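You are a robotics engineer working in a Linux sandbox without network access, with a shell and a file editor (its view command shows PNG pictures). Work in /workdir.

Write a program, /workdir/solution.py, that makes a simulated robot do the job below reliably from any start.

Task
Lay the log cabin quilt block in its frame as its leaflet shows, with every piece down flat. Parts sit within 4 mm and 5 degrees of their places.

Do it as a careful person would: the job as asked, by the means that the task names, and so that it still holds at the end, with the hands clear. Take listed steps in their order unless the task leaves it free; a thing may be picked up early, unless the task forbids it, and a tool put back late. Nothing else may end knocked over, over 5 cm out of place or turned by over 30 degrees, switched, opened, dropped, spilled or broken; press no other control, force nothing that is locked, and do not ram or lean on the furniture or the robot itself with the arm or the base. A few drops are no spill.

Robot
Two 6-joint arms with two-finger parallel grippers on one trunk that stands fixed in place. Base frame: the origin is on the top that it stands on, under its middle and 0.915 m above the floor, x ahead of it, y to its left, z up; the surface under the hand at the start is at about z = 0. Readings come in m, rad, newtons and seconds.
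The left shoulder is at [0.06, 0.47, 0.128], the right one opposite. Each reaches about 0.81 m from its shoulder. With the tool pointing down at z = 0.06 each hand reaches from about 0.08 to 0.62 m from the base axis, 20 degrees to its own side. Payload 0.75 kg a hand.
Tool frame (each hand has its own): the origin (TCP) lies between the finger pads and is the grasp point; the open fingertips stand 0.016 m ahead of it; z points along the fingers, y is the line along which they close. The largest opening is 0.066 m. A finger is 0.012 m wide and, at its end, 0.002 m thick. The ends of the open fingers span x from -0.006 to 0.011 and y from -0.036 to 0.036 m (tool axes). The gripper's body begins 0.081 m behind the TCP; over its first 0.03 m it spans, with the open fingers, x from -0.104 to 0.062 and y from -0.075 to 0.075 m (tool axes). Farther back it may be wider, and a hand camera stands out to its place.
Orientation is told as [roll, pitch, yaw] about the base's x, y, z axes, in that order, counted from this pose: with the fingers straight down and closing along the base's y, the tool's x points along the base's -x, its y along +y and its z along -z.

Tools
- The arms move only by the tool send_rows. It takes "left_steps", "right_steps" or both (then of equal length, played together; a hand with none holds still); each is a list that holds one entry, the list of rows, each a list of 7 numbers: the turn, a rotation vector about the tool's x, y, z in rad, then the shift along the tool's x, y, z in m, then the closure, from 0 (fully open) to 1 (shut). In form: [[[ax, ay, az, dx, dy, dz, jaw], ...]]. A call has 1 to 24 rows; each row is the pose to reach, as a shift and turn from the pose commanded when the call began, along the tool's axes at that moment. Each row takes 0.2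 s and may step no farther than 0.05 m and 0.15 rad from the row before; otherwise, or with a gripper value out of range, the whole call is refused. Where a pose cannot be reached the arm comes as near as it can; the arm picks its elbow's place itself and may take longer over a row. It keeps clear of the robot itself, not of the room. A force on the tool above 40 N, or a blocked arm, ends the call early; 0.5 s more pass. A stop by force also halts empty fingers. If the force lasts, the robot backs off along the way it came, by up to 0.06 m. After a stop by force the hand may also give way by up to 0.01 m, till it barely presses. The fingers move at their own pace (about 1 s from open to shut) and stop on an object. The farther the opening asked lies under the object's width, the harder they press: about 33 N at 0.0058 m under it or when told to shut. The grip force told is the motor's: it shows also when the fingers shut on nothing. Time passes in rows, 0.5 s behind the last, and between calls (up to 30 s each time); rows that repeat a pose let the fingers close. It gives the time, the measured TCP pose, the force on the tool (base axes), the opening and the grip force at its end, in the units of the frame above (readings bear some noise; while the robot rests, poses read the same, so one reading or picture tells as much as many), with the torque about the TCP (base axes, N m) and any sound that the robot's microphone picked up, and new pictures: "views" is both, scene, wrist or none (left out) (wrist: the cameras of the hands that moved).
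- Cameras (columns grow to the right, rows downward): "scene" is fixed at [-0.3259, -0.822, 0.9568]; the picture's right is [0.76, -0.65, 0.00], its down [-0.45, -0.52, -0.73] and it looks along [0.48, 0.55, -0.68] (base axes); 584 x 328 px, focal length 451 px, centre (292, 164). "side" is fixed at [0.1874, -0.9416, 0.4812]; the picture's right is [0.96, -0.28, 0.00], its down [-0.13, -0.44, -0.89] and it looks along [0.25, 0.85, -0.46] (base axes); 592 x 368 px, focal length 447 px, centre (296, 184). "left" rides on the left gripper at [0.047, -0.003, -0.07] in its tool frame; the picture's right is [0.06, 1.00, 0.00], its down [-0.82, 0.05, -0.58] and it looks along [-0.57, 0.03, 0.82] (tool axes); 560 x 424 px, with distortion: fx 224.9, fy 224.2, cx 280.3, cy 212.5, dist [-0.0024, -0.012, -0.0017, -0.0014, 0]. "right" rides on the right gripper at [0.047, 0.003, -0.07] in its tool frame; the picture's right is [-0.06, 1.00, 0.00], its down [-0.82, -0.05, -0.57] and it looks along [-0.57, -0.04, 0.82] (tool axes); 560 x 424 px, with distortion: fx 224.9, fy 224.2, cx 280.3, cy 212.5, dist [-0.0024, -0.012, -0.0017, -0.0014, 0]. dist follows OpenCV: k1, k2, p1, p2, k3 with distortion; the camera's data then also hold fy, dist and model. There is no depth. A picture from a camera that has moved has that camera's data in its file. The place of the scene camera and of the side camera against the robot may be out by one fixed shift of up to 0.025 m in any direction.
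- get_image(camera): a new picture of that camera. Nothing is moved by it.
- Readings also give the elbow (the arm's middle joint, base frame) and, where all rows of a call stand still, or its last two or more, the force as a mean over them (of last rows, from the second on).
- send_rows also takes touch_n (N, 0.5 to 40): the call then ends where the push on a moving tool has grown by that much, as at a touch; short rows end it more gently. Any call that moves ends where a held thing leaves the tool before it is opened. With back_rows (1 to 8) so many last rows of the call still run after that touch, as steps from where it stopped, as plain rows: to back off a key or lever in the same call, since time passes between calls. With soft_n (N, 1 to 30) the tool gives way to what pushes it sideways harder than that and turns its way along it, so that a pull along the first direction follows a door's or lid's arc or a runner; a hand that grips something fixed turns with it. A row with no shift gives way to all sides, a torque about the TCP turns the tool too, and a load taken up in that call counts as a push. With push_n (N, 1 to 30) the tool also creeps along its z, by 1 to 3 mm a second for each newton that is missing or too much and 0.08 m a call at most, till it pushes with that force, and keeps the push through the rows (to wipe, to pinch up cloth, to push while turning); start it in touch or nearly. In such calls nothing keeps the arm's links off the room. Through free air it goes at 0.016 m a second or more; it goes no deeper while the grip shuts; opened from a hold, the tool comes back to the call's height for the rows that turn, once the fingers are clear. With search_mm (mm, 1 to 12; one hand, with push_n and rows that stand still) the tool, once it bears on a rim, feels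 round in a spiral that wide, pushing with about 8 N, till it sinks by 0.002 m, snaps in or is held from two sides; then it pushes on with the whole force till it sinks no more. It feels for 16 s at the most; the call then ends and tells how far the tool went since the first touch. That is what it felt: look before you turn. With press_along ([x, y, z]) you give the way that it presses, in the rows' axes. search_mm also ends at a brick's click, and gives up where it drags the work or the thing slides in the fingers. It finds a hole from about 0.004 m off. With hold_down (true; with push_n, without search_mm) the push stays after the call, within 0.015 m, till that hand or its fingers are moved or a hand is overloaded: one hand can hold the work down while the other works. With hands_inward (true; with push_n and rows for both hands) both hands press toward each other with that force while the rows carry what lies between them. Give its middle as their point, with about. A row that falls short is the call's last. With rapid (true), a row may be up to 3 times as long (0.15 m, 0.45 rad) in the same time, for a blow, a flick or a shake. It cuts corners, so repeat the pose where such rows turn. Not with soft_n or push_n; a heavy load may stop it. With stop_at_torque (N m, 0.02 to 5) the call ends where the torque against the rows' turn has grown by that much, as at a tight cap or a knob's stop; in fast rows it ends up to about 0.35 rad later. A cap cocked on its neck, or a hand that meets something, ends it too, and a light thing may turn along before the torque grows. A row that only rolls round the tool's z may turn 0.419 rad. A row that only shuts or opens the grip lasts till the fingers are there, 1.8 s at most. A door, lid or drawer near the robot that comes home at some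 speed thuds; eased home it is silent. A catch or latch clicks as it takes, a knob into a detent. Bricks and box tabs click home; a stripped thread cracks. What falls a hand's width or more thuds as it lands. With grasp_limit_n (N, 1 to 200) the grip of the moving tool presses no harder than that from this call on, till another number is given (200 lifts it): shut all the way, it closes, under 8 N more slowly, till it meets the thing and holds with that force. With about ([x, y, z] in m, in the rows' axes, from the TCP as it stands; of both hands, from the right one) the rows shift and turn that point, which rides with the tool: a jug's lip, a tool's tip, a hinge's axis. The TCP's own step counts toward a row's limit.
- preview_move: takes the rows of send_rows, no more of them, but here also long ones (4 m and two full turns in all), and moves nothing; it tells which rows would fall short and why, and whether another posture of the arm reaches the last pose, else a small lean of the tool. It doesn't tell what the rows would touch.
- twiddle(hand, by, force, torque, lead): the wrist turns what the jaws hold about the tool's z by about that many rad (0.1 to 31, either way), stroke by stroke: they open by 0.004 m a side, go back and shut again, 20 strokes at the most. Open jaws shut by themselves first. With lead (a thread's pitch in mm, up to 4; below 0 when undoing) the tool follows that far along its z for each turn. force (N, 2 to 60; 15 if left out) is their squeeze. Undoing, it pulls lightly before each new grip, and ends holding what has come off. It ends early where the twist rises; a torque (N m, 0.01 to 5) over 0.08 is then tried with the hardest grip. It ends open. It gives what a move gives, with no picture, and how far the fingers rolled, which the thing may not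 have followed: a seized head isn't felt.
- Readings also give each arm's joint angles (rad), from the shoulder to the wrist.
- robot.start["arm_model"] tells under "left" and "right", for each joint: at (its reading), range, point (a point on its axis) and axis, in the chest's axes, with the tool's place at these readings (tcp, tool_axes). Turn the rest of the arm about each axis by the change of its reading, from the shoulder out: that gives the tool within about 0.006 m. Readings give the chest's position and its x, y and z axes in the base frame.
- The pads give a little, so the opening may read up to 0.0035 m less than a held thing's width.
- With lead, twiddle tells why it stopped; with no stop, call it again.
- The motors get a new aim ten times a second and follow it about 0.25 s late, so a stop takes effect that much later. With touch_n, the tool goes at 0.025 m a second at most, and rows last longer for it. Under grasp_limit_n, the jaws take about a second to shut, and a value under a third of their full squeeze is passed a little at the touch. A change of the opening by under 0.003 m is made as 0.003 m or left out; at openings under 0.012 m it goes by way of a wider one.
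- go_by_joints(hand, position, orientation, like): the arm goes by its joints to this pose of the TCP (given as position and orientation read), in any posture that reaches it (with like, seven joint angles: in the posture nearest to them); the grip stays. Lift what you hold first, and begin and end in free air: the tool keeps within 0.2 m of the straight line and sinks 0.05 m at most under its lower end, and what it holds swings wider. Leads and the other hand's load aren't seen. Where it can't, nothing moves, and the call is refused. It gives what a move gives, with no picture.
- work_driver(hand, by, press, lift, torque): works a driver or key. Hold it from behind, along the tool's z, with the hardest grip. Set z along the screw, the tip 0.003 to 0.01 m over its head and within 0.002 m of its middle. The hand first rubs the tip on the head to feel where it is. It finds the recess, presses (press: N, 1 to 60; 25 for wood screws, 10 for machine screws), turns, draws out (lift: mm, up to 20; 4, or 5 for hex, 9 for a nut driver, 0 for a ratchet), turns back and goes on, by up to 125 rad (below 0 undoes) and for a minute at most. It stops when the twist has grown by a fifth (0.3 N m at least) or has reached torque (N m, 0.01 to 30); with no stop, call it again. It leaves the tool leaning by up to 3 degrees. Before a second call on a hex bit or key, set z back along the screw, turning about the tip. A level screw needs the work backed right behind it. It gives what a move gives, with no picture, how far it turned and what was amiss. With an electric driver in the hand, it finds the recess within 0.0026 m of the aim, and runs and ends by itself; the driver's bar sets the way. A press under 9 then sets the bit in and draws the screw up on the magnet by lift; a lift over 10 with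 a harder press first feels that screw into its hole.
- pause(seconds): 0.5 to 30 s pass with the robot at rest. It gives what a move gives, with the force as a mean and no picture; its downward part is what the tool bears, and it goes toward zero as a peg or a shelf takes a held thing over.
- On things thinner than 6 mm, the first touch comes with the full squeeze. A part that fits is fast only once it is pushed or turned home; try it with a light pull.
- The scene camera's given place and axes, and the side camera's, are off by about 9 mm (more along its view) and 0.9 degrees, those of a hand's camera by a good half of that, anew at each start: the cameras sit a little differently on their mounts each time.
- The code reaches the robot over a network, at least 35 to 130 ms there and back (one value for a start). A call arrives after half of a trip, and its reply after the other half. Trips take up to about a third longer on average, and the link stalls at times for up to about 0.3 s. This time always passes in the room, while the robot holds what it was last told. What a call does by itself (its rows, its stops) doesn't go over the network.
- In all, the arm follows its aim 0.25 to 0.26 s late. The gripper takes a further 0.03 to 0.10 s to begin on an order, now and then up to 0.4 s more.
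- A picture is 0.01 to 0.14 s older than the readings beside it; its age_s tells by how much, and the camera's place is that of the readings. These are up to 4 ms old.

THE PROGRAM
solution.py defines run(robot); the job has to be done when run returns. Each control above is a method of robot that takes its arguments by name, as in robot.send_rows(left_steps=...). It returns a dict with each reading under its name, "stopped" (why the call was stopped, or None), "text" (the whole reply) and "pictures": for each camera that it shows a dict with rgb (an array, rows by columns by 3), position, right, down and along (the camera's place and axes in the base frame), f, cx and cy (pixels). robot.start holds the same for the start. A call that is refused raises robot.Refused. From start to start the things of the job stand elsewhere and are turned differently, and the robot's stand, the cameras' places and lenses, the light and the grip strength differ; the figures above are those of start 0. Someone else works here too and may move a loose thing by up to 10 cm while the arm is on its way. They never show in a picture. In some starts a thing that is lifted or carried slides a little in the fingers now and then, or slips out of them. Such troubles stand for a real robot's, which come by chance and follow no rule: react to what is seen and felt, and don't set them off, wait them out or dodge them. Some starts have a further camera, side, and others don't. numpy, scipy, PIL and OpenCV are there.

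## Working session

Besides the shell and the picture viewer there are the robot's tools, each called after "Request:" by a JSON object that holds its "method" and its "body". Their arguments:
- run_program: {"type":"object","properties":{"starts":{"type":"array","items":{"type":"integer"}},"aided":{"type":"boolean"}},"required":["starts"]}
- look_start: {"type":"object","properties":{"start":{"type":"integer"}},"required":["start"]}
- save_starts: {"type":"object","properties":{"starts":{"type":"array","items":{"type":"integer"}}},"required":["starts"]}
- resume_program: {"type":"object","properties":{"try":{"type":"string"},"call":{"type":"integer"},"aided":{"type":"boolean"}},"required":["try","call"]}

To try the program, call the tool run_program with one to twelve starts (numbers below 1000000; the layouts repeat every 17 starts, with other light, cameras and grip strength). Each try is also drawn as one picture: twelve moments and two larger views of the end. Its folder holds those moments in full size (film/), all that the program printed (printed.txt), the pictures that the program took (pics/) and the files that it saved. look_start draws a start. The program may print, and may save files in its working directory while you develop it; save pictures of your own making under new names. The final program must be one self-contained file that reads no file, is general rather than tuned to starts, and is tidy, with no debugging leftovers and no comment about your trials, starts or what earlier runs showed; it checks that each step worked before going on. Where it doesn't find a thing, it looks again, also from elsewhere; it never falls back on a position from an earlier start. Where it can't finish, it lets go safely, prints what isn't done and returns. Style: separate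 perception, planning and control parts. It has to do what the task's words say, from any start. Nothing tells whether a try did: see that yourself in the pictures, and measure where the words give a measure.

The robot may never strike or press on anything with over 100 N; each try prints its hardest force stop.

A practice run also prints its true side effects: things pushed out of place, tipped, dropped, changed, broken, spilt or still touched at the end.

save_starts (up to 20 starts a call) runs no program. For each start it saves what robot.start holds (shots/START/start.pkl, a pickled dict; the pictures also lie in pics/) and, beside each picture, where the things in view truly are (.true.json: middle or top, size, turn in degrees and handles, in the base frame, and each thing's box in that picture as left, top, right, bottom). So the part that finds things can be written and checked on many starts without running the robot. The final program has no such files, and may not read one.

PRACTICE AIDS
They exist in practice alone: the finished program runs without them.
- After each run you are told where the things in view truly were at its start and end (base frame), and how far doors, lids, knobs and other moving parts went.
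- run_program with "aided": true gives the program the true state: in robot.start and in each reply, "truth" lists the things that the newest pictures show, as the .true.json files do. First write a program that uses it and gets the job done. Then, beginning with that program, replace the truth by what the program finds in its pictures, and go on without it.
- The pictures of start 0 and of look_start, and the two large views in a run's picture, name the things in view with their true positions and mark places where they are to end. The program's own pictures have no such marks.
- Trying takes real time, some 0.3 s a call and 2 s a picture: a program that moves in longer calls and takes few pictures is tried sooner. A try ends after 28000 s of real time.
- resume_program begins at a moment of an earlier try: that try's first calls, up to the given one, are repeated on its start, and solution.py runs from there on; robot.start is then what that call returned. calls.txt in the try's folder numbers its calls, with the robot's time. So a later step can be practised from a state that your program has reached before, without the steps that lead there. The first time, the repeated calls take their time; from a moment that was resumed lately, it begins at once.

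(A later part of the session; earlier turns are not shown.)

```bash
cd /workdir; cp -r src dev/src_033; grep -n "short cream" runs/033_start73/log.txt | cut -c1-220 | head -40; echo; grep -n "short purple" runs/033_start80/log.txt | cut -c1-220 | head -40
```

```text
721:[474   931] SEARCH short cream log
723:[476   936]   find_piece find_anyhow {'ends': 0} short cream log True (array([ 384.5, -708. ,   32.4]), array([ 8. , 49.6, 16.4]), '', 'SIDE', 0)
725:[478   953]   find_piece find_on_tray {'ends': 1} short cream log False False
726:[478   953]   find_piece find_anyhow {'ends': 1} short cream log False False
728:[481   967]   find_piece find_anyhow {'ends': 0} short cream log False False
730:[483   980]   find_piece find_anyhow {'ends': 0} short cream log False False
732:[485   994]   find_piece find_anyhow {'ends': 0} short cream log True (array([ 410.2, -140.3,   21. ]), array([ 29.7,  -1.3, -88. ]), '', 'SIDE', 0)
735:[487  1008]   find_piece find_on_tray {'ends': 1} short cream log False False
736:[487  1008]   find_piece find_anyhow {'ends': 1} short cream log False False
738:[489  1019]   find_piece find_anyhow {'ends': 0} short cream log False False
740:[491  1028]   find_piece find_anyhow {'ends': 0} short cream log False False
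742:[493  1038]   find_piece find_anyhow {'ends': 0} short cream log True (array([ 399.7, -535.9,   27.4]), array([-8. , -2.5, 58.5]), '', 'END', 0)
744:[495  1052]   find_piece find_on_tray {'ends': 1} short cream log False False
745:[495  1052]   find_piece find_anyhow {'ends': 1} short cream log False False
748:[498  1062]   find_piece find_anyhow {'ends': 0} short cream log False False
750:[500  1078]   find_piece find_anyhow {'ends': 0} short cream log False False
752:[502  1086]   find_piece find_anyhow {'ends': 0} short cream log False False
754:[504  1093]   find_piece find_anyhow {'ends': 0} short cream log False False
756:[506  1104]   find_piece find_anyhow {'ends': 0} short cream log False False
758:[508  1113]   find_piece find_anyhow {'ends': 0} short cream log False False
760:[510  1120]   find_piece find_anyhow {'ends': 0} short cream log True (array([226.3, 727.5,  33.5]), array([  4.3, -44.9,  73.1]), '', 'SIDE', 0)
762:[513  1136]   find_piece find_on_tray {'ends': 1} short cream log False False
763:[513  1136]   find_piece find_anyhow {'ends': 1} short cream log False False
764:[513  1136] PRINT Not done, as the short cream log is not to be found.  Not laid: short cream log, red hearth square.

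352:[233   472] SEARCH short purple log
354:[235   477]   find_piece find_anyhow {'ends': 0} short purple log False False
356:[237   486]   find_piece find_anyhow {'ends': 0} short purple log False False
358:[239   490]   find_piece find_anyhow {'ends': 0} short purple log False False
360:[241   495]   find_piece find_anyhow {'ends': 0} short purple log False False
362:[243   500]   find_piece find_anyhow {'ends': 0} short purple log False False
364:[245   504]   find_piece find_anyhow {'ends': 0} short purple log False False
366:[247   510]   find_piece find_anyhow {'ends': 0} short purple log False False
370:[250   516]   find_piece find_anyhow {'ends': 0} short purple log False False
373:[252   525]   find_piece find_anyhow {'ends': 0} short purple log False False
375:[254   529]   find_piece find_anyhow {'ends': 0} short purple log False False
378:[256   535]   find_piece find_anyhow {'ends': 0} short purple log False False
380:[258   540]   find_piece find_anyhow {'ends': 0} short purple log False False
382:[260   545]   find_piece find_anyhow {'ends': 0} short purple log False False
385:[262   548]   find_piece find_anyhow {'ends': 0} short purple log False False
386:[262   548] PRINT Not done, as the short purple log is not to be found.  Not laid: short purple log, long yellow log, short yellow log, long green log, short green log, long cream log, short cream log, red hearth squ
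```

```bash
cd /workdir && export OMP_NUM_THREADS=1; (python3 dev/snap.py 033_start73 033_start62 > /tmp/s1.txt 2>&1 &); (python3 dev/snap.py 033_start80 033_start79 > /tmp/s2.txt 2>&1 &); cat src/2_perception.py | sed -n 1,300p
```

```text
# ======================================================================================
# Perception
# ======================================================================================

# Per material its shades, lit, shaded or overexposed: hue and its tolerance in degrees, then the
# ranges of saturation and of brightness, where the table's white has brightness 1.
SHADES = {
    'blue': [(222, 12, 0.25, 1.0, 0.12, 2.0)],
    'purple': [(266, 14, 0.20, 1.0, 0.12, 2.0), (290, 28, 0.25, 1.0, 0.08, 0.45)],
    'green': [(125, 22, 0.18, 1.0, 0.12, 2.0)],
    'red': [(358, 7, 0.42, 1.0, 0.15, 2.0)],
    'yellow': [(55, 8, 0.22, 1.0, 0.70, 2.0), (43, 7, 0.50, 1.0, 0.30, 2.0), (60, 8, 0.10, 1.0, 1.0, 2.0)],
    'pink': [(322, 27, 0.05, 0.35, 0.85, 2.0), (346, 16, 0.20, 0.48, 0.30, 1.0)],
    'cream': [(0, 360, 0.0, 0.05, 1.02, 2.0), (52, 30, 0.025, 0.12, 0.85, 2.0), (46, 16, 0.08, 0.32, 0.50, 0.92)],
    'rim': [(0, 24, 0.06, 0.42, 0.15, 0.78)],
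    'wood': [(40, 12, 0.12, 0.55, 0.65, 2.0)],
}
MATERIALS = list(SHADES)
PALE = ('pink', 'cream')    # these lose their hue where the picture is overexposed

# The outline of the finger on the tool's +y side as its camera sees it, y counted from the pad:
# along the inner back edge to the tip, then up the outer front edge and out along its carriage.
FINGERTIP = 16 * MM
FINGER_OUTLINE = np.array([(-21.6, 4.7, -30), (-4.75, 0, 16), (4.75, 0, 16), (4.75, 3.1, 16),
                           (10.4, 15.1, -12), (13.0, 20.5, -24), (14.5, 70, -24)]) * MM

PROFILE_STEP = 0.5          # pixels between the samples across an edge


def table_white(rgb):
    """The colour of the table: the median of the bright pixels that have hardly any hue."""
    pixels = rgb.reshape(-1, 3).astype(np.float32)
    most, least = pixels.max(1), pixels.min(1)
    pale = (most - least < 0.14 * most) & (most < 253)
    pale &= least > 0.8 * np.percentile(least[pale], 90)
    return np.median(pixels[pale], axis=0)


def finger_outlines(opening):
    outline = FINGER_OUTLINE + (0, opening / 2, 0)
    return outline, outline * (1, -1, 1)


class Picture:
    """A hand camera's picture, freed of lens distortion, with the pose that it was taken from."""

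    def __init__(self, data, white, calibration, angles, mount):
        self.calibration, self.angles, self.mount = calibration, angles, mount
        self.place()
        self.focal = np.array([data['f'], data.get('fy', data['f'])])
        self.centre = np.array([data['cx'], data['cy']])
        lens = np.array([[self.focal[0], 0, self.centre[0]], [0, self.focal[1], self.centre[1]], [0, 0, 1]])
        self.extent = np.array(data['rgb'].shape[1::-1])
        maps = cv2.initUndistortRectifyMap(lens, np.asarray(data.get('dist', np.zeros(5)), float), None, lens,
                                           tuple(map(int, self.extent)), cv2.CV_32FC1)
        self.rgb = cv2.remap(data['rgb'].astype(np.float32), *maps, cv2.INTER_CUBIC,
                             borderMode=cv2.BORDER_REPLICATE)
        self.clear = np.zeros(self.rgb.shape[:2], np.float32)       # 1 where the room can be seen
        self.clear[3:-3, 3:-3] = 1
        smooth = np.maximum(cv2.GaussianBlur(self.rgb, (0, 0), 0.8), 1)
        exposure = np.clip(table_white(data['rgb']).mean() / white.mean(), 0.85, 1.15)
        balanced = smooth / white
        balanced += ramp(smooth, 248, 253) * (balanced.max(2, keepdims=True) - balanced)    # a full channel leads
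        self._hsv = cv2.cvtColor(np.float32(balanced / exposure), cv2.COLOR_RGB2HSV)
        self._glare = ramp(smooth.max(2), 248, 253) * ramp(smooth.min(2), 215, 230)
        self.tinted = ramp(self._hsv[..., 1], 0.1, 0.16)            # neither table nor tray is
        self._likeness = {}

    def place(self):
        """Brings the poses up to date with the arm's calibration."""
        self.tool = self.calibration.tool(self.angles)
        self.camera = self.tool @ self.mount

    def _hide(self, corners, margin):
        polygon = np.int32(corners.round())
        cv2.fillPoly(self.clear, [polygon], 0)
        cv2.polylines(self.clear, [polygon], True, 0, 2 * margin + 1)

    def hide_fingers(self, opening):
        for outline in finger_outlines(opening):
            corners = self.pixels(apply(inv(self.mount), outline))
            back = corners[1] + 1000 * unit(corners[0] - corners[1])
            out = corners[-2] + 1000 * unit(corners[-1] - corners[-2])
            self._hide(np.vstack([back, corners[1:-1], out]), 4)

    def hide_piece(self, piece):
        self._hide(self.outline(piece), 3)

    def outline(self, piece):
        return cv2.convexHull(np.float32(self.project(apply(piece.pose, piece.points())).clip(-9999, 9999)))

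    def pixels(self, in_camera):
        return in_camera[..., :2] / np.maximum(in_camera[..., 2:], 1e-3) * self.focal + self.centre

    def project(self, points):
        return self.pixels(apply(inv(self.camera), points))

    def rays(self, pixels):
        flat = (pixels - self.centre) / self.focal
        return np.concatenate([flat, np.ones_like(flat[..., :1])], -1) @ self.camera[:3, :3].T

    def likeness(self, material):
        """Per pixel, from 0 to 1, how well its colour suits the material."""
        if material not in self._likeness:
            hue, saturation, value = cv2.split(self._hsv)
            shades = [ramp(abs(wrap(hue - middle, 360)), 1.5 * tolerance, 0.8 * tolerance)
                      * ramp(saturation, 0.7 * pale - 1e-3, 1.2 * pale) * ramp(saturation, 1.25 * strong, 0.9 * strong)
                      * ramp(value, dark - 0.07, dark + 0.05) * ramp(value, bright + 0.08, bright - 0.04)
                      for middle, tolerance, pale, strong, dark, bright in SHADES[material]]
            self._likeness[material] = np.float32(np.max(shades + [0.8 * self._glare * (material in PALE)], axis=0))
        return self._likeness[material]


def sample(image, pixels):
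    """Values of the image at an array of pixels; 0 outside it."""
    if not pixels.size:
        return np.zeros(pixels.shape[:-1] + image.shape[2:], np.float32)
    grid = np.clip(pixels, -9, 9999).astype(np.float32).reshape(len(pixels), -1, 2)
    return cv2.remap(image, grid, None, cv2.INTER_LINEAR).reshape(pixels.shape[:-1] + image.shape[2:])


def face_label(body_index, material, axis, sign):
    return (body_index * len(MATERIALS) + MATERIALS.index(material)) * 6 + 2 * axis + (sign > 0)


def faces_seen(picture, bodies, pixels):
    """The label of the modelled face that each pixel shows, -1 for none."""
    rays = picture.rays(pixels).reshape(-1, 3)
    labels, nearest = np.full(len(rays), -1), np.full(len(rays), np.inf)
    for index, body in enumerate(bodies):
        origin = apply(inv(body.pose), picture.camera[:3, 3])
        slope = 1 / ((rays @ body.pose[:3, :3]).T + 1e-12)
        for box in body.boxes:
            middle, reach = (box.centre - origin)[:, None] * slope, box.half[:, None] * abs(slope)
            entries = middle - reach
            enter = entries.max(0)
            hit = np.flatnonzero((enter < (middle + reach).min(0)) & (enter > 0) & (enter < nearest))
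            axis = entries[:, hit].argmax(0)
            labels[hit] = face_label(index, box.material, axis, -slope[axis, hit])
            nearest[hit] = enter[hit]
    return labels.reshape(pixels.shape[:-1])


def box_edges(box):
    """Per edge its middle, its half as a vector, and its two faces as (axis, sign), the top first."""
    for along, first, second in ((0, 2, 1), (1, 2, 0), (2, 0, 1)):
        for one in (1, -1):
            for other in (1, -1):
                middle = np.zeros(3)
                middle[[first, second]] = one * box.half[first], other * box.half[second]
                yield box.centre + middle, np.eye(3)[along] * box.half[along], ((first, one), (second, other))


class Edges:
    """Points on the model edges that the picture should show, and the search across them."""

    SPACING = 3 * MM

    def __init__(self, picture, bodies, measured):
        self.picture, self.bodies = picture, bodies
        rows = []
        for index, body in enumerate(bodies):
            if body in measured:
                rows += self._facing_edges(index, body, len(rows))
        table = np.vstack(rows) if rows else np.zeros((0, 15))
        in_camera = apply(inv(picture.camera), table[:, :3])
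        table = table[(in_camera[:, 2] > 0.02) & (sample(picture.clear, picture.pixels(in_camera)) > 0.99)]
        pixel = picture.project(table[:, :3])
        along = picture.project(table[:, :3] + table[:, 3:6]) - pixel
        normal = unit(along[:, ::-1] * (1, -1))
        inward = picture.project(table[:, :3] + table[:, 6:9]) - pixel
        normal *= np.where((normal * inward).sum(1) > 0, -1, 1)[:, None]
        around = faces_seen(picture, bodies, pixel[:, None] + normal[:, None] * np.c_[[-3, -0.6, 0.6, 3]])
        looks = np.where(around < 0, -1, around % (6 * len(MATERIALS)))     # faces that look alike show no edge
        materials = np.where(around < 0, -1, looks // 6)
        rounded = (materials[:, 1:3] == MATERIALS.index('rim')).all(1)      # nor do the faces of the rim
        seen = (around[:, 1] == table[:, 9]) & (looks[:, 1] != looks[:, 2]) & ~rounded
        table, around = table[seen], around[seen]
        self.point, self.pixel, self.normal = table[:, :3], pixel[seen], normal[seen]
        self.owner, self.edge, self.of_top, self.end, self.crease = table[:, 10:15].astype(int).T
        self.length = np.minimum(norm(along[seen], axis=1), 8)
        self.edge_length = np.bincount(self.edge, self.length)[self.edge]
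        self.alone = (around[:, 0] == around[:, 1]) & (around[:, 2] == around[:, 3])
        self.inside, self.outside = materials[seen, 1], materials[seen, 3]
        self.merges = (self.inside == self.outside) & (around[:, 3] // (6 * len(MATERIALS)) != self.owner)

    def _facing_edges(self, index, body, number):
        eye, rotation, rows = apply(inv(body.pose), self.picture.camera[:3, 3]), body.pose[:3, :3], []
        for box in body.boxes:
            for middle, half, faces in box_edges(box):
                facing = [face for face in faces if (eye - middle)[face[0]] * face[1] > 0]
                in_shadow = box.material == 'wood' and faces[0] == (2, -1)
                if not facing or in_shadow or norm(half) < 4 * MM:
                    continue
                face = facing[0]
                other = faces[1] if face == faces[0] else faces[0]
                count = max(3, int(2 * norm(half) / self.SPACING))
                points = middle + np.outer((np.arange(count) + 1) * 2 / (count + 1) - 1, half)
                facts = np.r_[rotation @ half * 2 / (count + 1), -other[1] * MM * rotation[:, other[0]],
                              face_label(index, box.material, *face), index, number + len(rows),
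                              faces[0] == (2, 1), faces[1][1] * (faces[1][0] == 0), len(facing) == 2]
                rows.append(np.c_[apply(body.pose, points), np.tile(facts, (count, 1))])
        return rows

    def _across(self, image, reach):
        steps = np.arange(-reach, reach + 0.01, PROFILE_STEP)
        line = self.pixel[:, None] + self.normal[:, None] * steps[:, None]
        along = self.normal[:, None, ::-1] * (1, -1)
        return np.mean([sample(image, line + along * offset) for offset in (-1.5, 0, 1.5)], axis=0)

    def _slopes(self, reach):
        """The change of colour over two pixels at each step across the edges."""
        colours = self._across(self.picture.rgb, reach + 1)
        clear = self._across(self.picture.clear, reach + 1) > 0.99
        return (colours[:, 4:] - colours[:, :-4]) * (clear[:, 4:] & clear[:, :-4])[..., None]

    def evidence(self, reach):
        """How well each step across each edge suits that edge, by contrast and by colour."""
        slopes = self._slopes(reach)
        strength = norm(slopes, axis=2)
        score = 0.5 * strength / (strength + 20)
        darkening = -slopes.mean(2)
        score += 0.4 * (self.crease & self.of_top)[:, None] * darkening / (abs(darkening) + 15)
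        boundary = self.inside != self.outside
        for material in np.unique(np.r_[self.inside, self.outside]):
            if material >= 0:
                likeness = self._across(self.picture.likeness(MATERIALS[material]), reach + 2)
                fall = likeness[:, :-8] - likeness[:, 8:]
                sense = 0.6 * (self.inside == material) - 0.3 * (self.outside == material)
                score += (boundary * sense)[:, None] * fall
        clear = self._across(self.picture.clear, reach) > 0.99
        return np.where(clear, score, 0.15)

    def offsets(self, reach):
        """Where, in pixels, the picture's edge lies across each point, and how strong it is."""
        strength = norm(self._slopes(reach + 1), axis=2)
        steps = np.arange(-reach, reach + 0.01, PROFILE_STEP)
        inner = strength[:, 2:-2]
        peaks = (inner >= strength[:, 1:-3]) & (inner >= strength[:, 3:-1])
        best = (peaks * inner / (1 + (steps / reach) ** 2)).argmax(1)
        rows = np.arange(len(best))
        before, peak, after = (strength[rows, best + 2 + step] for step in (-2, 0, 2))
        fraction = np.clip((after - before) / (2 * np.maximum(2 * peak - before - after, 1e-3)), -0.5, 0.5)
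        return steps[best] + fraction, peak * peaks[rows, best]

    def jacobian(self, measured):
        """Pixels across each edge per shift and turn of the tool, then of each measured body."""
        camera = self.picture.camera
        seen = apply(inv(camera), self.point)
        scaled = self.normal * self.picture.focal / seen[:, 2:]
        push = np.c_[scaled, -(scaled * seen[:, :2]).sum(1) / seen[:, 2]] @ camera[:3, :3].T

        def about(placement):
            return np.c_[push, np.cross(self.point - placement[:3, 3], push)]

        return np.hstack([-about(self.picture.tool)] +
                         [about(body.pose) * (self.owner == self.bodies.index(body))[:, None] for body in measured])


def best_step(evidence, weights, jacobian, offset):
    """The step, in spreads, that brings the most evidence onto the edges: a cross-entropy search.
    offset is how many spreads the pose already lies from the expected one."""
    random = np.random.default_rng(0)
    middle = evidence.shape[1] // 2
    rows = np.arange(len(evidence)) * evidence.shape[1]
    mean, covariance = np.zeros(len(offset)), np.eye(len(offset)) * 1.5
    best = mean
    for blur in (5, 4, 3, 2, 1.5, 1):
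        smooth = gaussian_filter1d(evidence, blur, axis=1)
        smooth[:, [0, -1]] = 0
        steps = random.multivariate_normal(mean, covariance + 1e-6 * np.eye(len(mean)), 1200)
        steps[0], steps[1] = 0, best
        columns = np.clip(steps @ jacobian.T / PROFILE_STEP + middle + 0.5, 0, 2 * middle).astype(int)
        merit = 80 * smooth.ravel()[columns + rows] @ weights / weights.sum() - 0.5 * ((steps + offset) ** 2).sum(1)
        elite = steps[np.argsort(-merit)[:50]]
        best, mean, covariance = elite[0], elite.mean(0), 1.5 * np.atleast_2d(np.cov(elite.T))
    return best


class Support(namedtuple('Support', 'length edges ends colour')):
    @property
    def merit(self):
        return self.edges + 0.3 * self.colour + 0.1 * sum(self.ends)

    def confirms(self, ends, share):
        """The picture shows a piece there, with at least so many ends and that share of its edges."""
        return (self.length > 60 and self.edges > share and self.colour > share - 0.15
                and sum(end > 0.35 for end in self.ends) >= ends and min(self.ends, default=1) > 0.12)


class Belief:
    """The covariance of the errors of some things' estimates, as a Kalman filter keeps it."""

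    def __init__(self, things):
        ends = np.cumsum([thing.UNKNOWNS for thing in things])
        self.slots = {thing: slice(end - thing.UNKNOWNS, end) for thing, end in zip(things, ends)}
        self.covariance = np.zeros((ends[-1], ends[-1]))
```

```bash
cd /workdir && sed -n 1,32p runs/033_start80/log.txt | cut -c1-200; sed -n 345,390p runs/033_start80/log.txt | cut -c1-200; echo; sed -n 1,32p runs/033_start73/log.txt | cut -c1-200; sed -n 718,765p runs/033_start73/log.txt | cut -c1-200
```

```text
[  2     2] SURVEY right
[  3     5]   move l [200. 220. 300.] 0 miss [-0.5 -0.9  0.3 -0.1  0.1 -0.2] calls 1 op 66.0
[  4     8]   move r [190. -50. 250.] 0 miss [ 1.3 -0.7  0.  -0.   0.1  0.2] calls 1 op 25.5
[  7    10]   mount right True [ 0.3  4.5 -0.6 -0.3 -0.   0.1]
[  8    13]   move r [190. -50. 250.] 0 miss [ 0.4  0.6  0.2  0.1 -0.  -0.1] calls 1 op 65.5
[  9    13]   follow frame True L1075 e0.99 c0.74 ends[0.9, 1.0] rel [-10.2 -12.6   2.4   1.3  -0.9   2.7] chi 2.1 at [283.2 -97.2   0. ] -12.6
[  9    13]   find_frame True ['L1075 e0.99 c0.74 ends[0.9, 1.0]'] (array([283.2, -97.2]), np.float64(-12.6))
[ 10    18]   move r [ 240. -370.  300.] 0 miss [-0.3  0.1  1.5  0.1 -0.1 -0.1] calls 1 op 65.5
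[ 11    18]   find_piece find_on_tray {'ends': 2} long purple log True (array([ 345.9, -494.8,   11.9]), array([ 0. ,  0. , -2.5]), '', '', 0)
[ 11    18]   find_piece find_on_tray {'ends': 2} long yellow log True (array([ 359.6, -374. ,   16.2]), array([ 0. ,  0. , -2.4]), '', '', 0)
[ 11    18]   find_piece find_on_tray {'ends': 2} short yellow log True (array([ 238.6, -428.9,   15.4]), array([ 0. ,  0. , -2.5]), '', '', 0)
[ 11    18]   find_piece find_on_tray {'ends': 2} long green log True (array([ 368.4, -432.3,   25.9]), array([ 0. ,  0. , -1.6]), '', '', 0)
[ 11    18]   find_piece find_on_tray {'ends': 2} short green log True (array([ 229.6, -368. ,   17.3]), array([ 0. ,  0. , -2.6]), '', '', 0)
[ 11    18]   find_piece find_on_tray {'ends': 2} red hearth square True (array([ 212.2, -488.8,   21.2]), array([ 0. ,  0. , -2.3]), '', '', 0)
[ 11    18] SURVEY left
[ 12    31]   move l [190.  50. 250.] 0 miss [-0.5  1.   2.   0.1  0.1 -0.1] calls 1 op 25.5
[ 15    33]   mount left True [-4.5  1.8  8.2 -0.6 -0.2  0.4]
[ 16    35]   move l [190.  50. 250.] 0 miss [-0.5  0.5 -0.7  0.2 -0.1 -0.1] calls 1 op 65.5
[ 17    35]   follow frame True L1120 e0.99 c0.99 ends[1.0, 1.0] rel [ -4.1 -13.5  -0.7   3.5  -1.5  -0.9] chi 2.9 at [ 265.4 -102.6    0. ] -16.1
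[ 17    35]   find_frame True ['L1120 e0.99 c0.99 ends[1.0, 1.0]'] (array([ 265.4, -102.6]), np.float64(-16.1))
[ 18    39]   move l [200. 220. 300.] 0 miss [ 0.   0.5 -1.1  0.1  0.   0.1] calls 1 op 65.5
[ 19    39]   find_piece find_on_tray {'ends': 2} long blue log True (array([294.7, 293.9,  12.4]), array([  0. ,   0. , -12.7]), '', '', 0)
[ 19    39]   find_piece find_on_tray {'ends': 2} short blue log True (array([243.4, 119.8,   8.3]), array([  0.,   0., -13.]), '', '', 0)
[ 19    39]   find_piece find_on_tray {'ends': 2} long pink log True (array([279.7, 174.3,  10.8]), array([  0.,   0., -13.]), '', '', 0)
[ 19    39]   find_piece find_on_tray {'ends': 2} short pink log True (array([321.6, 226.1,  13.4]), array([  0. ,   0. , -12.8]), '', '', 0)
[ 19    39]   find_piece find_on_tray {'ends': 2} short cream log True (array([191.6, 256.2,  20.5]), array([  0. ,   0. , -12.7]), '', '', 0)
[ 19    39] PICK left long blue log
[ 20    47]   move l [221.8 310.3  88. ] -13 miss [ 0.1  0.2  1.   0.  -0.1  0.1] calls 1 op 40.5
[ 21    47]   follow long blue log True L573 e0.93 c0.99 ends[0.88, 1.0] rel [ 9.9 -5.8 -1.9  0.   0.3  0.2] chi 2.2 at [284.9 302.9  14.1] -11.1
[ 22    50]   move l [284.9 302.9  47.6] -11 miss [-0.9  0.5 -0.4 -0.1 -0.1  0.1] calls 1 op 40.5
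[ 23    50]   print long blue log top [0.18, 0.98] [ 0.   4.7 -0.9  0.4 -0.1 -0.1]
[ 23    50] REACH_DOWN left long blue log
[230   468]   MISFIT along -0.3 outward [ 0.2 -0.2] up [-0.3 -0.8]
[230   468] LET_GO
[231   470] CHECK right long purple log
[232   472]   move r [243.9 -17.2 105. ] -10 miss [-0.5 -1.9 -0.4 -0.  -0.  -0.1] calls 1 op 36.4
[233   472]   follow frame True L2330 e0.91 c0.86 ends[0.79, 1.0] rel [-0.7  0.1  0.3 -0.  -0.  -0. ] chi 1.1 at [282.3 -89.    0. ] -10.4
[233   472]   print long purple log top [0.99] [ 0.   0.2 -1.3 -0.3 -0.3 -0.1]
[233   472]   MISFIT along -0.4 outward [ 0.  -0.2] up [-0.7 -2. ]
[233   472] SEARCH short purple log
[234   477]   move r [ 240. -370.  300.] 0 miss [-0.7 -0.1 -0.4  0.2  0.1 -0.2] calls 1 op 66.0
[235   477]   find_piece find_anyhow {'ends': 0} short purple log False False
[236   486]   move r [170. -50. 220.] 0 miss [-0.3 -0.5  0.6  0.  -0.1 -0.2] calls 1 op 66.0
[237   486]   find_piece find_anyhow {'ends': 0} short purple log False False
[238   490]   move r [280. -60. 220.] 0 miss [-1.1 -1.  -0.  -0.2  0.2  0.2] calls 1 op 66.0
[239   490]   find_piece find_anyhow {'ends': 0} short purple log False False
[240   495]   move r [ 160. -220.  220.] 0 miss [ 0.7 -0.5  0.6 -0.  -0.2  0.2] calls 1 op 66.0
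[241   495]   find_piece find_anyhow {'ends': 0} short purple log False False
[242   500]   move r [ 290. -220.  220.] 0 miss [-1.2 -0.9 -0.5 -0.2  0.4  0.1] calls 1 op 66.0
[243   500]   find_piece find_anyhow {'ends': 0} short purple log False False
[244   504]   move r [ 320. -400.  220.] 0 miss [-0.6 -0.1  1.1  0.1 -0.2  0.1] calls 1 op 66.0
[245   504]   find_piece find_anyhow {'ends': 0} short purple log False False
[246   510]   move r [ 190. -420.  220.] 0 miss [ 0.4 -0.3 -0.4  0.   0.  -0.3] calls 1 op 66.0
[247   510]   find_piece find_anyhow {'ends': 0} short purple log False False
[248   514]   move r [ 240. -370.  300.] 0 miss [ 0.3 -1.6 -1.  -0.2  0.2 -0.2] calls 1 op 66.0
[249   516]   move l [200. 220. 300.] 0 miss [ 0.2 -0.5  1.4 -0.2 -0.1  0.1] calls 1 op 66.0
[250   516]   find_piece find_on_tray {'ends': 2} short cream log True (array([186.6, 259.8,  19.5]), array([ 0.,  0., -7.]), '', '', 0)
[250   516]   find_piece find_anyhow {'ends': 0} short purple log False False
[251   525]   move l [170.  50. 220.] 0 miss [ 0.4  1.7  0.7 -0.1 -0.1  0.3] calls 1 op 66.0
[252   525]   find_piece find_on_tray {'ends': 2} short cream log True (array([185.7, 259.5,  18.7]), array([ 0. ,  0. , -7.2]), '', '', 0)
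[252   525]   find_piece find_anyhow {'ends': 0} short purple log False False
[253   529]   move l [280.  60. 220.] 0 miss [ 0.8  0.8  0.7 -0.   0.  -0.1] calls 1 op 66.0
[254   529]   find_piece find_anyhow {'ends': 0} short purple log False False
[255   535]   move l [160. 220. 220.] 0 miss [ 1.3 -0.   0.2 -0.1  0.   0.1] calls 1 op 66.0
[256   535]   find_piece find_on_tray {'ends': 2} short cream log True (array([187.2, 260. ,  18.9]), array([ 0.,  0., -7.]), '', '', 0)
[256   535]   find_piece find_anyhow {'ends': 0} short purple log False False
[257   540]   move l [290. 220. 220.] 0 miss [ 1.4 -1.5  0.4  0.   0.1 -0. ] calls 1 op 66.0
[258   540]   find_piece find_anyhow {'ends': 0} short purple log False False
[259   545]   move l [320. 400. 220.] 0 miss [-0.9 -1.   1.2 -0.   0.  -0.1] calls 1 op 66.0
[260   545]   find_piece find_anyhow {'ends': 0} short purple log False False
[261   548]   move l [190. 420. 220.] 0 miss [ 1.  -1.  -0.1  0.  -0.1  0. ] calls 1 op 66.0
[262   548]   find_piece find_on_tray {'ends': 2} short cream log True (array([188.4, 260.7,  18.3]), array([ 0. ,  0. , -7.2]), '', '', 0)
[262   548]   find_piece find_anyhow {'ends': 0} short purple log False False
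[262   548] PRINT Not done, as the short purple log is not to be found.  Not laid: short purple log, long yellow log, short yellow log, long green log, short green log, long cream log, short cream log
[263   552]   move l [200. 220. 300.] 0 miss [-0.8  0.1  0.1 -0.1  0.1  0.2] calls 1 op 66.0
[263   552] cpu 131

[  2     2] SURVEY right
[  3     5]   move l [200. 220. 300.] 0 miss [ 0.5 -1.   0.9 -0.  -0.1 -0.1] calls 1 op 66.0
[  4     8]   move r [190. -50. 250.] 0 miss [-1.1 -1.1  2.7  0.1  0.1 -0. ] calls 1 op 25.6
[  7     9]   mount right True [ 4.4 -0.2 -1.2  0.1 -0.1  0.1]
[  8    12]   move r [190. -50. 250.] 0 miss [ 0.4 -1.5  1.  -0.1  0.1  0. ] calls 1 op 65.6
[  9    12]   follow frame True L1093 e0.98 c1.00 ends[1.0, 1.0] rel [ 9.4  3.6 -1.  -0.7  1.7 -0.4] chi 1.8 at [269.5 -73.1   0. ] 0.7
[  9    12]   find_frame True ['L1093 e0.98 c1.00 ends[1.0, 1.0]'] (array([269.5, -73.1]), np.float64(0.7))
[ 10    17]   move r [ 240. -370.  300.] 0 miss [-0.8 -0.5 -0.6  0.   0.2  0.1] calls 1 op 65.6
[ 11    17]   find_piece find_on_tray {'ends': 2} long purple log True (array([ 383.7, -445.2,   22.3]), array([0. , 0. , 1.1]), '', '', 0)
[ 11    17]   find_piece find_on_tray {'ends': 2} short purple log True (array([ 286.4, -268. ,   13.9]), array([0. , 0. , 0.8]), '', '', 0)
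[ 11    17]   find_piece find_on_tray {'ends': 2} long yellow log True (array([ 393.5, -326.5,   14.7]), array([0., 0., 1.]), '', '', 0)
[ 11    17]   find_piece find_on_tray {'ends': 2} short yellow log True (array([ 274.6, -388.5,   17.4]), array([0., 0., 1.]), '', '', 0)
[ 11    17]   find_piece find_on_tray {'ends': 2} long green log True (array([ 407.6, -385.8,   19.6]), array([0. , 0. , 1.8]), '', '', 0)
[ 11    17]   find_piece find_on_tray {'ends': 2} short green log True (array([ 262.4, -328.6,   18.6]), array([0. , 0. , 1.3]), '', '', 0)
[ 11    17]   find_piece find_on_tray {'ends': 2} long cream log True (array([ 416.8, -266. ,   18.6]), array([0. , 0. , 1.2]), '', '', 0)
[ 11    17]   find_piece find_on_tray {'ends': 2} red hearth square True (array([ 252.8, -449.7,   22.8]), array([0. , 0. , 0.8]), '', '', 0)
[ 11    17] SURVEY left
[ 12    32]   move l [190.  50. 250.] 0 miss [-2.3  1.6  3.1 -0.2 -0.1 -0.1] calls 1 op 25.6
[ 15    34]   mount left True [ 0.9 -3.  -7.  -0.7 -0.1  0.2]
[ 16    36]   move l [190.  50. 250.] 0 miss [-0.4  0.3  2.5 -0.3 -0.1 -0. ] calls 1 op 65.6
[ 17    36]   follow frame True L1005 e1.00 c0.93 ends[1.0, 1.0] rel [16.7 -1.3 -0.8  0.6  3.7 -0.1] chi 2.8 at [266.6 -85.6   0. ] 1.9
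[ 17    36]   find_frame True ['L1005 e1.00 c0.93 ends[1.0, 1.0]'] (array([266.6, -85.6]), np.float64(1.9))
[ 18    40]   move l [200. 220. 300.] 0 miss [-0.2 -0.7 -0.1  0.1  0.1  0.1] calls 1 op 65.6
[ 19    40]   find_piece find_on_tray {'ends': 2} long blue log True (array([234.3, 282.3,  11.5]), array([0., 0., 4.]), '', '', 0)
[ 19    40]   find_piece find_on_tray {'ends': 2} long pink log True (array([252.6, 163.2,  12.1]), array([0. , 0. , 3.7]), '', '', 0)
[ 19    40]   find_piece find_on_tray {'ends': 2} short pink log True (array([278.2, 225.2,  13.6]), array([0. , 0. , 3.9]), '', '', 0)
[ 19    40] PICK left long blue log
[ 20    47]   move l [159.8 277.1  88. ] 4 miss [ 0.  -1.3  1.1 -0.1  0.  -0.2] calls 1 op 40.4
[ 21    47]   follow long blue log True L499 e0.95 c0.98 ends[0.62, 1.0] rel [ 2.8 -3.3  0.1  0.1  0.2  0.6] chi 0.9 at [230.9 285.   11.7] 3.5
[ 22    50]   move l [230.9 285.   45.2] 4 miss [ 0.   0.6 -0.2  0.  -0.2  0.2] calls 1 op 40.4
[ 23    50]   print long blue log top [0.98] [-0.9  0.2 -1.1  0.2 -0.3 -0.1]
[ 23    50] REACH_DOWN left long blue log
[474   931]   follow frame True L2661 e0.88 c0.94 ends[1.0, 1.0] rel [ 0.1  0.2  0.1 -0.  -0.   0. ] chi 0.5 at [264.2 -75.2   0. ] 1.3
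[474   931]   print long cream log top [0.99] [ 0.4  0.2 -1.   0.2 -0.1 -0.1]
[474   931]   MISFIT along 0.8 outward [-0.3 -0.2] up [-1.1 -0.9]
[474   931] SEARCH short cream log
[475   936]   move r [ 240. -370.  300.] 0 miss [-0.2 -0.8  0.4  0.1  0.   0.2] calls 1 op 66.0
[476   936]   find_piece find_anyhow {'ends': 0} short cream log True (array([ 384.5, -708. ,   32.4]), array([ 8. , 49.6, 16.4]), '', 'SIDE', 0)
[477   953]   move r [ 384.5 -708.   110.6] 16 miss [ 0.5 -0.2  0.  -0.1  0.1 -0.1] calls 1 op 66.0
[478   953]   find_piece find_on_tray {'ends': 1} short cream log False False
[478   953]   find_piece find_anyhow {'ends': 1} short cream log False False
[480   967]   move r [170. -50. 220.] 0 miss [ 0.2 -0.6 -0.8  0.1  0.2  0.1] calls 2 op 66.0
[481   967]   find_piece find_anyhow {'ends': 0} short cream log False False
[482   980]   move r [280. -60. 220.] 0 miss [-0.7 -1.6 -0.   0.1 -0.1  0.1] calls 1 op 66.0
[483   980]   find_piece find_anyhow {'ends': 0} short cream log False False
[484   994]   move r [ 160. -220.  220.] 0 miss [ 0.1 -1.1  0.2  0.2  0.  -0.3] calls 1 op 66.0
[485   994]   find_piece find_anyhow {'ends': 0} short cream log True (array([ 410.2, -140.3,   21. ]), array([ 29.7,  -1.3, -88. ]), '', 'SIDE', 0)
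[486  1008]   move r [ 400.  -140.3   99.2] 92 miss [-0.  -0.7 -0.1  0.  -0.1 -0.1] calls 1 op 66.0
[487  1008]   follow frame True L2965 e0.79 c0.97 ends[1.0, 1.0] rel [ 0.  -0.1  0.8  0.1  0.1  0. ] chi 2.1 at [264.1 -75.1   0. ] 1.3
[487  1008]   find_piece find_on_tray {'ends': 1} short cream log False False
[487  1008]   find_piece find_anyhow {'ends': 1} short cream log False False
[488  1019]   move r [ 290. -220.  220.] 0 miss [-0.6 -0.4 -0.6  0.1 -0.  -0.1] calls 1 op 66.0
[489  1019]   find_piece find_anyhow {'ends': 0} short cream log False False
[490  1028]   move r [ 320. -400.  220.] 0 miss [-0.3 -0.8 -1.4 -0.1 -0.1  0.3] calls 1 op 66.0
[491  1028]   find_piece find_anyhow {'ends': 0} short cream log False False
[492  1038]   move r [ 190. -420.  220.] 0 miss [-0.1  0.3 -1.   0.  -0.1  0.1] calls 1 op 66.0
[493  1038]   find_piece find_anyhow {'ends': 0} short cream log True (array([ 399.7, -535.9,   27.4]), array([-8. , -2.5, 58.5]), '', 'END', 0)
[494  1052]   move r [ 399.7 -535.9  118.2] 58 miss [-0.9  0.6 -1.2 -0.1  0.2 -0. ] calls 1 op 66.0
[495  1052]   find_piece find_on_tray {'ends': 1} short cream log False False
[495  1052]   find_piece find_anyhow {'ends': 1} short cream log False False
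[496  1060]   move r [ 240. -370.  300.] 0 miss [-0.8 -0.1 -0.9  0.2 -0.1  0.1] calls 1 op 66.0
[497  1062]   move l [200. 220. 300.] 0 miss [-0.5  0.9  1.3 -0.1 -0.2 -0.1] calls 1 op 66.0
[498  1062]   find_piece find_anyhow {'ends': 0} short cream log False False
[499  1078]   move l [170.  50. 220.] 0 miss [-1.8  0.4 -0.2  0.2  0.  -0. ] calls 1 op 66.0
[500  1078]   find_piece find_anyhow {'ends': 0} short cream log False False
[501  1086]   move l [280.  60. 220.] 0 miss [-0.5  0.9  1.5 -0.1 -0.1 -0. ] calls 1 op 66.0
[502  1086]   find_piece find_anyhow {'ends': 0} short cream log False False
[503  1093]   move l [160. 220. 220.] 0 miss [ 0.6 -1.2  0.1  0.1  0.   0.1] calls 1 op 66.0
[504  1093]   find_piece find_anyhow {'ends': 0} short cream log False False
[505  1104]   move l [290. 220. 220.] 0 miss [-1.3  0.4  0.1  0.1 -0.1  0.2] calls 1 op 66.0
[506  1104]   find_piece find_anyhow {'ends': 0} short cream log False False
[507  1113]   move l [320. 400. 220.] 0 miss [-1.6  0.4  0.2  0.2  0.2  0. ] calls 1 op 66.0
[508  1113]   find_piece find_anyhow {'ends': 0} short cream log False False
[509  1120]   move l [190. 420. 220.] 0 miss [1.3 0.  0.5 0.1 0.2 0. ] calls 1 op 66.0
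[510  1120]   find_piece find_anyhow {'ends': 0} short cream log True (array([226.3, 727.5,  33.5]), array([  4.3, -44.9,  73.1]), '', 'SIDE', 0)
[512  1136]   move l [226.3 727.5 111.7] -107 miss [-0.7 -0.3 -0.5 -0.   0.1 -0.1] calls 2 op 66.0
[513  1136]   find_piece find_on_tray {'ends': 1} short cream log False False
[513  1136]   find_piece find_anyhow {'ends': 1} short cream log False False
[513  1136] PRINT Not done, as the short cream log is not to be found.  Not laid: short cream log, red hearth square.
[515  1147]   move l [200. 220. 300.] 0 miss [-0.4  0.8 -0.   0.1 -0.1  0. ] calls 2 op 66.0
```

```bash
cd /workdir && sed -n 300,554p src/2_perception.py
```

```text
    def fade(self, thing, kept):
        """Keeps only this share of each of the thing's errors."""
        shares = np.ones(len(self.covariance))
        shares[self.slots[thing]] = kept
        self.covariance *= np.outer(shares, shares)

    def loosen(self, effects):
        """Adds independent errors; effects tells per thing how each of them moves its unknowns."""
        root = np.zeros((len(self.covariance), next(iter(effects.values())).shape[1]))
        for thing, effect in effects.items():
            root[self.slots[thing]] = effect
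        self.covariance += root @ root.T

    def unsettle(self, body, own, riders=()):
        """The body may have moved by a spread in its own axes, and the riders along with it."""
        motions = np.kron(np.eye(2), body.pose[:3, :3]) * own
        self.loosen({each: carried(motions, body.pose, each.pose) for each in (body, *riders)})

    def put(self, body, placement, own, witness=None):
        """Starts the body anew at a pose.  If a picture or an arm is the witness of that pose, the
        body shares the errors of its calibration, except where the spread is zero."""
        body.pose = placement
        self.fade(body, 0)
        if witness:
            shared = carried(witness.calibration.jacobian(witness.angles), witness.tool, placement)
            transfer = np.eye(len(self.covariance))
            transfer[self.slots[body], self.slots[witness.calibration]] = shared * np.c_[own > 0]
            self.covariance = transfer @ self.covariance @ transfer.T
        self.unsettle(body, own)
        return self


class Fit:
    """Changes the estimates, as far as the belief allows, until the edges of the measured bodies
    lie on the picture's.  Its own unknowns are independent and counted in standard deviations."""

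    FAINTEST_EDGE = 9

    def __init__(self, belief, picture, bodies, measured):
        self.belief, self.picture, self.bodies, self.measured = belief, picture, list(bodies), measured
        effect = np.zeros((1 + len(measured), 6, len(belief.covariance)))
        if picture.calibration in belief.slots:
            effect[0, :, belief.slots[picture.calibration]] = picture.calibration.jacobian(picture.angles)
        for rows, body in zip(effect[1:], measured):
            rows[:, belief.slots[body]] = np.eye(6)
        effect = np.vstack(effect)
        variances, axes = np.linalg.eigh(effect @ belief.covariance @ effect.T)
        deviations, axes = np.sqrt(variances[variances > 1e-12]), axes[:, variances > 1e-12]
        self.root, self.gain = axes * deviations, belief.covariance @ effect.T @ axes / deviations
        self.first = {thing: thing.estimate for thing in belief.slots if thing.estimate is not None}
        self.moved, self.information = np.zeros(len(deviations)), np.eye(len(deviations))

    def _move(self, step):
        self.moved = self.moved + step
        changes = self.gain @ self.moved
        for thing, estimate in self.first.items():
            thing.adjust(estimate, changes[self.belief.slots[thing]])
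        self.picture.place()

    def conclude(self, confirmed):
        """Adds what the picture told to the belief if it is confirmed, and else takes it all back."""
        if confirmed:
            self.belief.covariance -= self.gain @ (np.eye(len(self.moved)) - inv(self.information)) @ self.gain.T
        else:
            self._move(-self.moved)
        return confirmed

    def search(self, *bodies):
        """Coarse alignment of bodies that move as one, as far across the picture as they may be off."""
        for share, farthest in ((1, 35), (0.4, 12)):
            edges = Edges(self.picture, self.bodies, bodies)
            if len(edges.point) < 8:
                break
            some = slice(None, None, 1 + len(edges.point) // 400)
            jacobian = edges.jacobian(self.measured)[some] @ self.root
            reach = int(min(farthest, share * (4 * np.percentile(norm(jacobian, axis=1), 90) + 3)))
            if reach > 4:
                weights = (edges.length / np.sqrt(edges.edge_length + 10))[some]
                ways = np.linalg.svd(jacobian * np.sqrt(weights)[:, None], full_matrices=False)[2][:6]
                self._move(best_step(edges.evidence(reach)[some], weights, jacobian @ ways.T, ways @ self.moved) @ ways)
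        return self

    def refine(self):
        """Fine alignment of all together, by robust least squares."""
        for reach in (3, 2, 1.5):
            edges = Edges(self.picture, self.bodies, self.measured)
            if not len(edges.point):
                break
            offsets, strength = edges.offsets(reach)
            jacobian = edges.jacobian(self.measured)
            shared = 0.12 ** 2 + (0.12 * MM * norm(jacobian[:, :3], axis=1)) ** 2     # by a whole edge
            trust = edges.length / (5 * 0.4 ** 2 + edges.edge_length * shared)
            trust *= ramp(strength, self.FAINTEST_EDGE - 3, 25) * np.where(edges.alone, 1, 0.1)
            jacobian, step = jacobian @ self.root, np.zeros(len(self.moved))
            for scale in np.array([1, 0.6, 0.4, 0.3]) * reach:
                weights = trust / (1 + ((offsets - jacobian @ step) / scale) ** 2) ** 2
                self.information = jacobian.T @ (jacobian * weights[:, None]) + np.eye(len(step))
                step = np.linalg.solve(self.information, jacobian.T @ (weights * offsets) - self.moved)
            self._move(step)
        return self

    def support(self, *bodies):
        """How far the picture bears the bodies out: the length of their edges in view, the share
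        of it that is found, that share at each end in view, and the share of the right colour."""
        edges = Edges(self.picture, self.bodies, bodies)
        if len(edges.point) < 8:
            return Support(0, 0, [], 0)
        offsets, strength = edges.offsets(2)
        scale = self.picture.focal[0] / apply(inv(self.picture.camera), edges.point)[:, 2]
        tolerance = np.where(edges.alone, np.clip(0.6 * MM * scale, 1, 2), 2.5)
        found = (abs(offsets) < tolerance) & (strength > self.FAINTEST_EDGE)
        weights = edges.length * np.where(edges.alone, 1, 0.3)
        across = edges.normal[:, None] * np.c_[[2.5, 4, 5.5]]
        inside, outside = edges.pixel[:, None] - across, edges.pixel[:, None] + across
        colour = np.zeros(len(found))
        for material in np.unique(edges.inside):
            mine = edges.inside == material
            colour[mine] = sample(self.picture.likeness(MATERIALS[material]), inside[mine]).max(1)
        ends = {}
        for edge in np.unique(edges.edge[edges.end != 0]):
            mine = edges.edge == edge
            if mine.sum() >= 4:
                within, beyond = (np.median(sample(self.picture.rgb, side[mine]), axis=(0, 1))
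                                  for side in (inside, outside))
                shown = max(found[mine].mean() * ramp(norm(within - beyond), 8, 18), 0.7 * edges.merges[mine].mean())
                end = edges.end[mine][0]
                ends[end] = max(ends.get(end, 0), colour[mine].mean() * max(shown, 0.25))
        return Support(edges.length.sum(), np.average(found, weights=weights), list(ends.values()),
                       np.average(colour, weights=weights))


class Print:
    """The dots on a piece's top, as one picture shows them.  In later pictures they tell how the
    piece lies, also where its ends merge with what is behind them."""

    STEP = 0.6 * MM
    MARGIN = 1.5 * MM
    BLUR = 2.5                              # pixels by which the surroundings shine into the top
    FARTHEST_SLIDE = np.array([40, 12])     # steps along and across
    FAIR_MATCH, GOOD_MATCH = 0.55, 0.8

    def __init__(self, picture, piece):
        self.size, self.period = piece.size, piece.period
        self.freedom = piece.freedom(4, 2, 3, 6)
        self.freedom[3] = 1 * DEG
        self.points, self.strip = self._grid(0), self._grid(self.FARTHEST_SLIDE)
        self.shade, self.known = self._top(picture, piece.pose)

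    def _grid(self, beyond):
        rows, columns = (self.size[:2] / 2 - self.MARGIN) // self.STEP + beyond
        x, y = np.mgrid[-rows:rows + 1, -columns:columns + 1] * self.STEP
        return np.dstack([x, y, np.full(x.shape, self.size[2] / 2)])

    @staticmethod
    def _flattened(picture, placement, points):
        """The green, in which all prints show, at points of the top's plane, and which of them are in view."""
        pixels = picture.project(apply(placement, points))
        shade = np.log(np.maximum(sample(picture.rgb, pixels)[..., 1], 0) + 20)
        return shade, np.float32(sample(picture.clear, pixels) > 0.99)

    def _top(self, picture, placement):
        """The same for the top itself, without its blurred border."""
        shade, clear = self._flattened(picture, placement, self.points)
        scales = norm(np.gradient(picture.project(apply(placement, self.points)), self.STEP, axis=(0, 1)), axis=3)
        border = (self.size[:2] / 2 - abs(self.points[..., :2])) * scales.transpose(1, 2, 0)
        return shade, clear * (border.min(2) > self.BLUR)

    @staticmethod
    def _dots(shade, known, blur):
        """The shade without its grain and without the slow changes of the light."""
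        fine, coarse = (cv2.GaussianBlur(shade * known, (0, 0), width)
                        / (cv2.GaussianBlur(known, (0, 0), width) + 1e-6) for width in (blur, 1.5 + blur))
        return (fine - coarse) * known

    def _slide(self, picture, placement):
        """The best match of the print, and its pose, among poses that differ by a slide."""
        shade, clear = self._flattened(picture, placement, self.strip)
        seen, dots = self._dots(shade, clear, 1.5), self._dots(self.shade, self.known, 1.5)
        seen, dots = (np.tanh(image / (2 * dots.std() + 1e-6)) for image in (seen, dots))
        overlap, energy = (cv2.matchTemplate(*pair, cv2.TM_CCORR) for pair in ((seen, dots), (seen ** 2, self.known)))
        matches = overlap / np.sqrt(np.maximum(energy, 0) * (dots ** 2).sum() + 1e-6)
        steps = np.unravel_index(matches.argmax(), matches.shape) - self.FARTHEST_SLIDE
        return matches.max(), placement @ shift(*steps * self.STEP)

    def _settle(self, picture, guess):
        """The match and the pose after least squares on the shades."""
        own, moved = self.freedom, np.zeros(6)
        for blur in (3, 3, 2, 2, 1.2, 1.2, 1.2):
            placement = guess @ twist(moved * own)
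            shade, clear = self._top(picture, placement)
            both = clear * self.known
            inner = cv2.erode(both, np.ones((3, 3))) > 0
            if inner.sum() < 0.4 * self.known.sum() + 1:
                return 0, guess
            seen, dots = (self._dots(image, both, blur) for image in (shade, self.shade))
            slope, points = np.dstack(np.gradient(seen, self.STEP))[inner], self.points[inner]
            seen, dots, rays = seen[inner], dots[inner], points - apply(inv(placement), picture.camera[:3, 3])
            push = np.c_[slope, -(slope * rays[:, :2]).sum(1) / rays[:, 2]]
            jacobian = np.c_[push, np.cross(points, push)] * own
            misses = dots * seen.std() / (dots.std() + 1e-9) - seen
            weights = 1 / (8 * np.pi * blur ** 2 * (misses.var() + 0.25 * misses ** 2) + 1e-12)
            moved += np.linalg.solve(jacobian.T @ (jacobian * weights[:, None]) + np.eye(6),
                                     jacobian.T @ (weights * misses) - moved)
        return seen @ dots / (norm(seen) * norm(dots) + 1e-9), guess @ twist(moved * own)

    def locate(self, picture, guess):
        """The pose, at the guess or slid and tipped from it, at which the print shows; else None."""
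        match, placement = self._settle(picture, guess)
        if match < self.GOOD_MATCH:
            tries = [self._slide(picture, guess @ shift(z=up * MM) @ spin(y=pitch * DEG, z=yaw * DEG))
                     for up in (-6, -3, 0, 3) for pitch in range(-24, 25, 3) for yaw in (-2, 0, 2)]
            other = self._settle(picture, max(tries, key=itemgetter(0))[1])
            if other[0] > match + 0.05:
                match, placement = other
        return placement if match >= self.FAIR_MATCH else None


def calibrate_mount(pictures, nominal):
    """The camera's true pose in the tool frame, from the outline of the fingers in pictures that
    are given as (picture, opening).  Returns it with the share of the outline that was found."""
    limits = spread(5, 5, 0.5, 0.5)
    views = []
    for picture, opening in pictures:
        points, tangents = [], []
        for outline, sense in zip(finger_outlines(opening), (1, -1)):
            for corner, count in ((0, 24), (1, 6), (3, 24)):
                side = outline[corner + 1] - outline[corner]
                points.append(outline[corner] + np.outer((np.arange(count) + 1) / (count + 1), side))
                tangents.append(np.tile(unit(side) * sense * MM, (count, 1)))
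        views.append((picture, picture.rgb.max(2), np.vstack(points), np.vstack(tangents)))

    def outline_in(picture, points, tangents, steps):
        mounts = nominal[:3, :3] @ Rotation.from_rotvec(steps[:, 3:] * limits[3:]).as_matrix()
        eyes = nominal[:3, 3] + steps[:, :3] * limits[:3]
        pixel, ahead = (picture.pixels((place - eyes[:, None]) @ mounts) for place in (points, points + tangents))
        return pixel, unit((ahead - pixel)[..., ::-1] * (1, -1))

    def contrast(steps, blur):
        shares = []
        for picture, brightness, points, tangents in views:
            smooth = cv2.GaussianBlur(brightness, (0, 0), blur)
            pixel, normal = outline_in(picture, points, tangents, steps)
            inside, outside = (sample(smooth, pixel + normal * sense * max(blur, 0.8)) for sense in (-1, 1))
            shares.append((outside - inside) / (abs(outside - inside) + 60))
        return np.hstack(shares)

    random = np.random.default_rng(0)
    mean, covariance = np.zeros(6), np.eye(6) * 1.5
    for blur in (8, 6, 4, 3, 2, 1.5, 1, 0.7, 0.5, 0.5, 0.5, 0.5):
        steps = random.multivariate_normal(mean, covariance, 1000)
        elite = steps[np.argsort(0.5 * (steps ** 2).sum(1) - 300 * contrast(steps, blur).mean(1))[:60]]
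        mean, covariance = elite.mean(0), 2 * np.cov(elite.T)
    mount = pose(nominal[:3, 3] + mean[:3] * limits[:3], nominal[:3, :3] @ turn(mean[3:] * limits[3:]))
    return mount, (contrast(mean[None], 0.5) > 0.2).mean()
```

```bash
cd /workdir && export OMP_NUM_THREADS=1; cat /tmp/s1.txt /tmp/s2.txt; cat dev/ov.py; python3 dev/ov.py 033_80:235 033_80:245 033_80:247 033_73:498 033_73:504 033_73:510
```

```text
import sys,glob,cv2,numpy as np
# usage: ov.py RUN:call[:k] ...   (k = which overlay of that call, default first)
fs=[]
for a in sys.argv[1:]:
    r,c,*k=a.split(':'); r=r if '_' in r else None
    d=r or d
    have=sorted({int(f.split('/')[-1][:3]) for f in glob.glob(f'/workdir/runs/{d.replace("_","_start")}/ov/*.jpg')}); c=min(have,key=lambda h:abs(h-int(c)))
    fs.append(sorted(glob.glob(f'/workdir/runs/{d.replace("_","_start")}/ov/{int(c):03d}_*.jpg'))[int(k[0]) if k else 0])
ims=[cv2.imread(f) for f in fs][:6];cols=2 if len(ims)<=4 else 3
if cols==3: ims=[cv2.resize(i,None,fx=.75,fy=.75,interpolation=cv2.INTER_AREA) for i in ims]
if len(ims)==1: cols=1
while len(ims)%cols: ims.append(ims[0]*0)
cv2.imwrite('/workdir/v/o.jpg',np.vstack([np.hstack(ims[i:i+cols]) for i in range(0,len(ims),cols)]),[1,92])
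```

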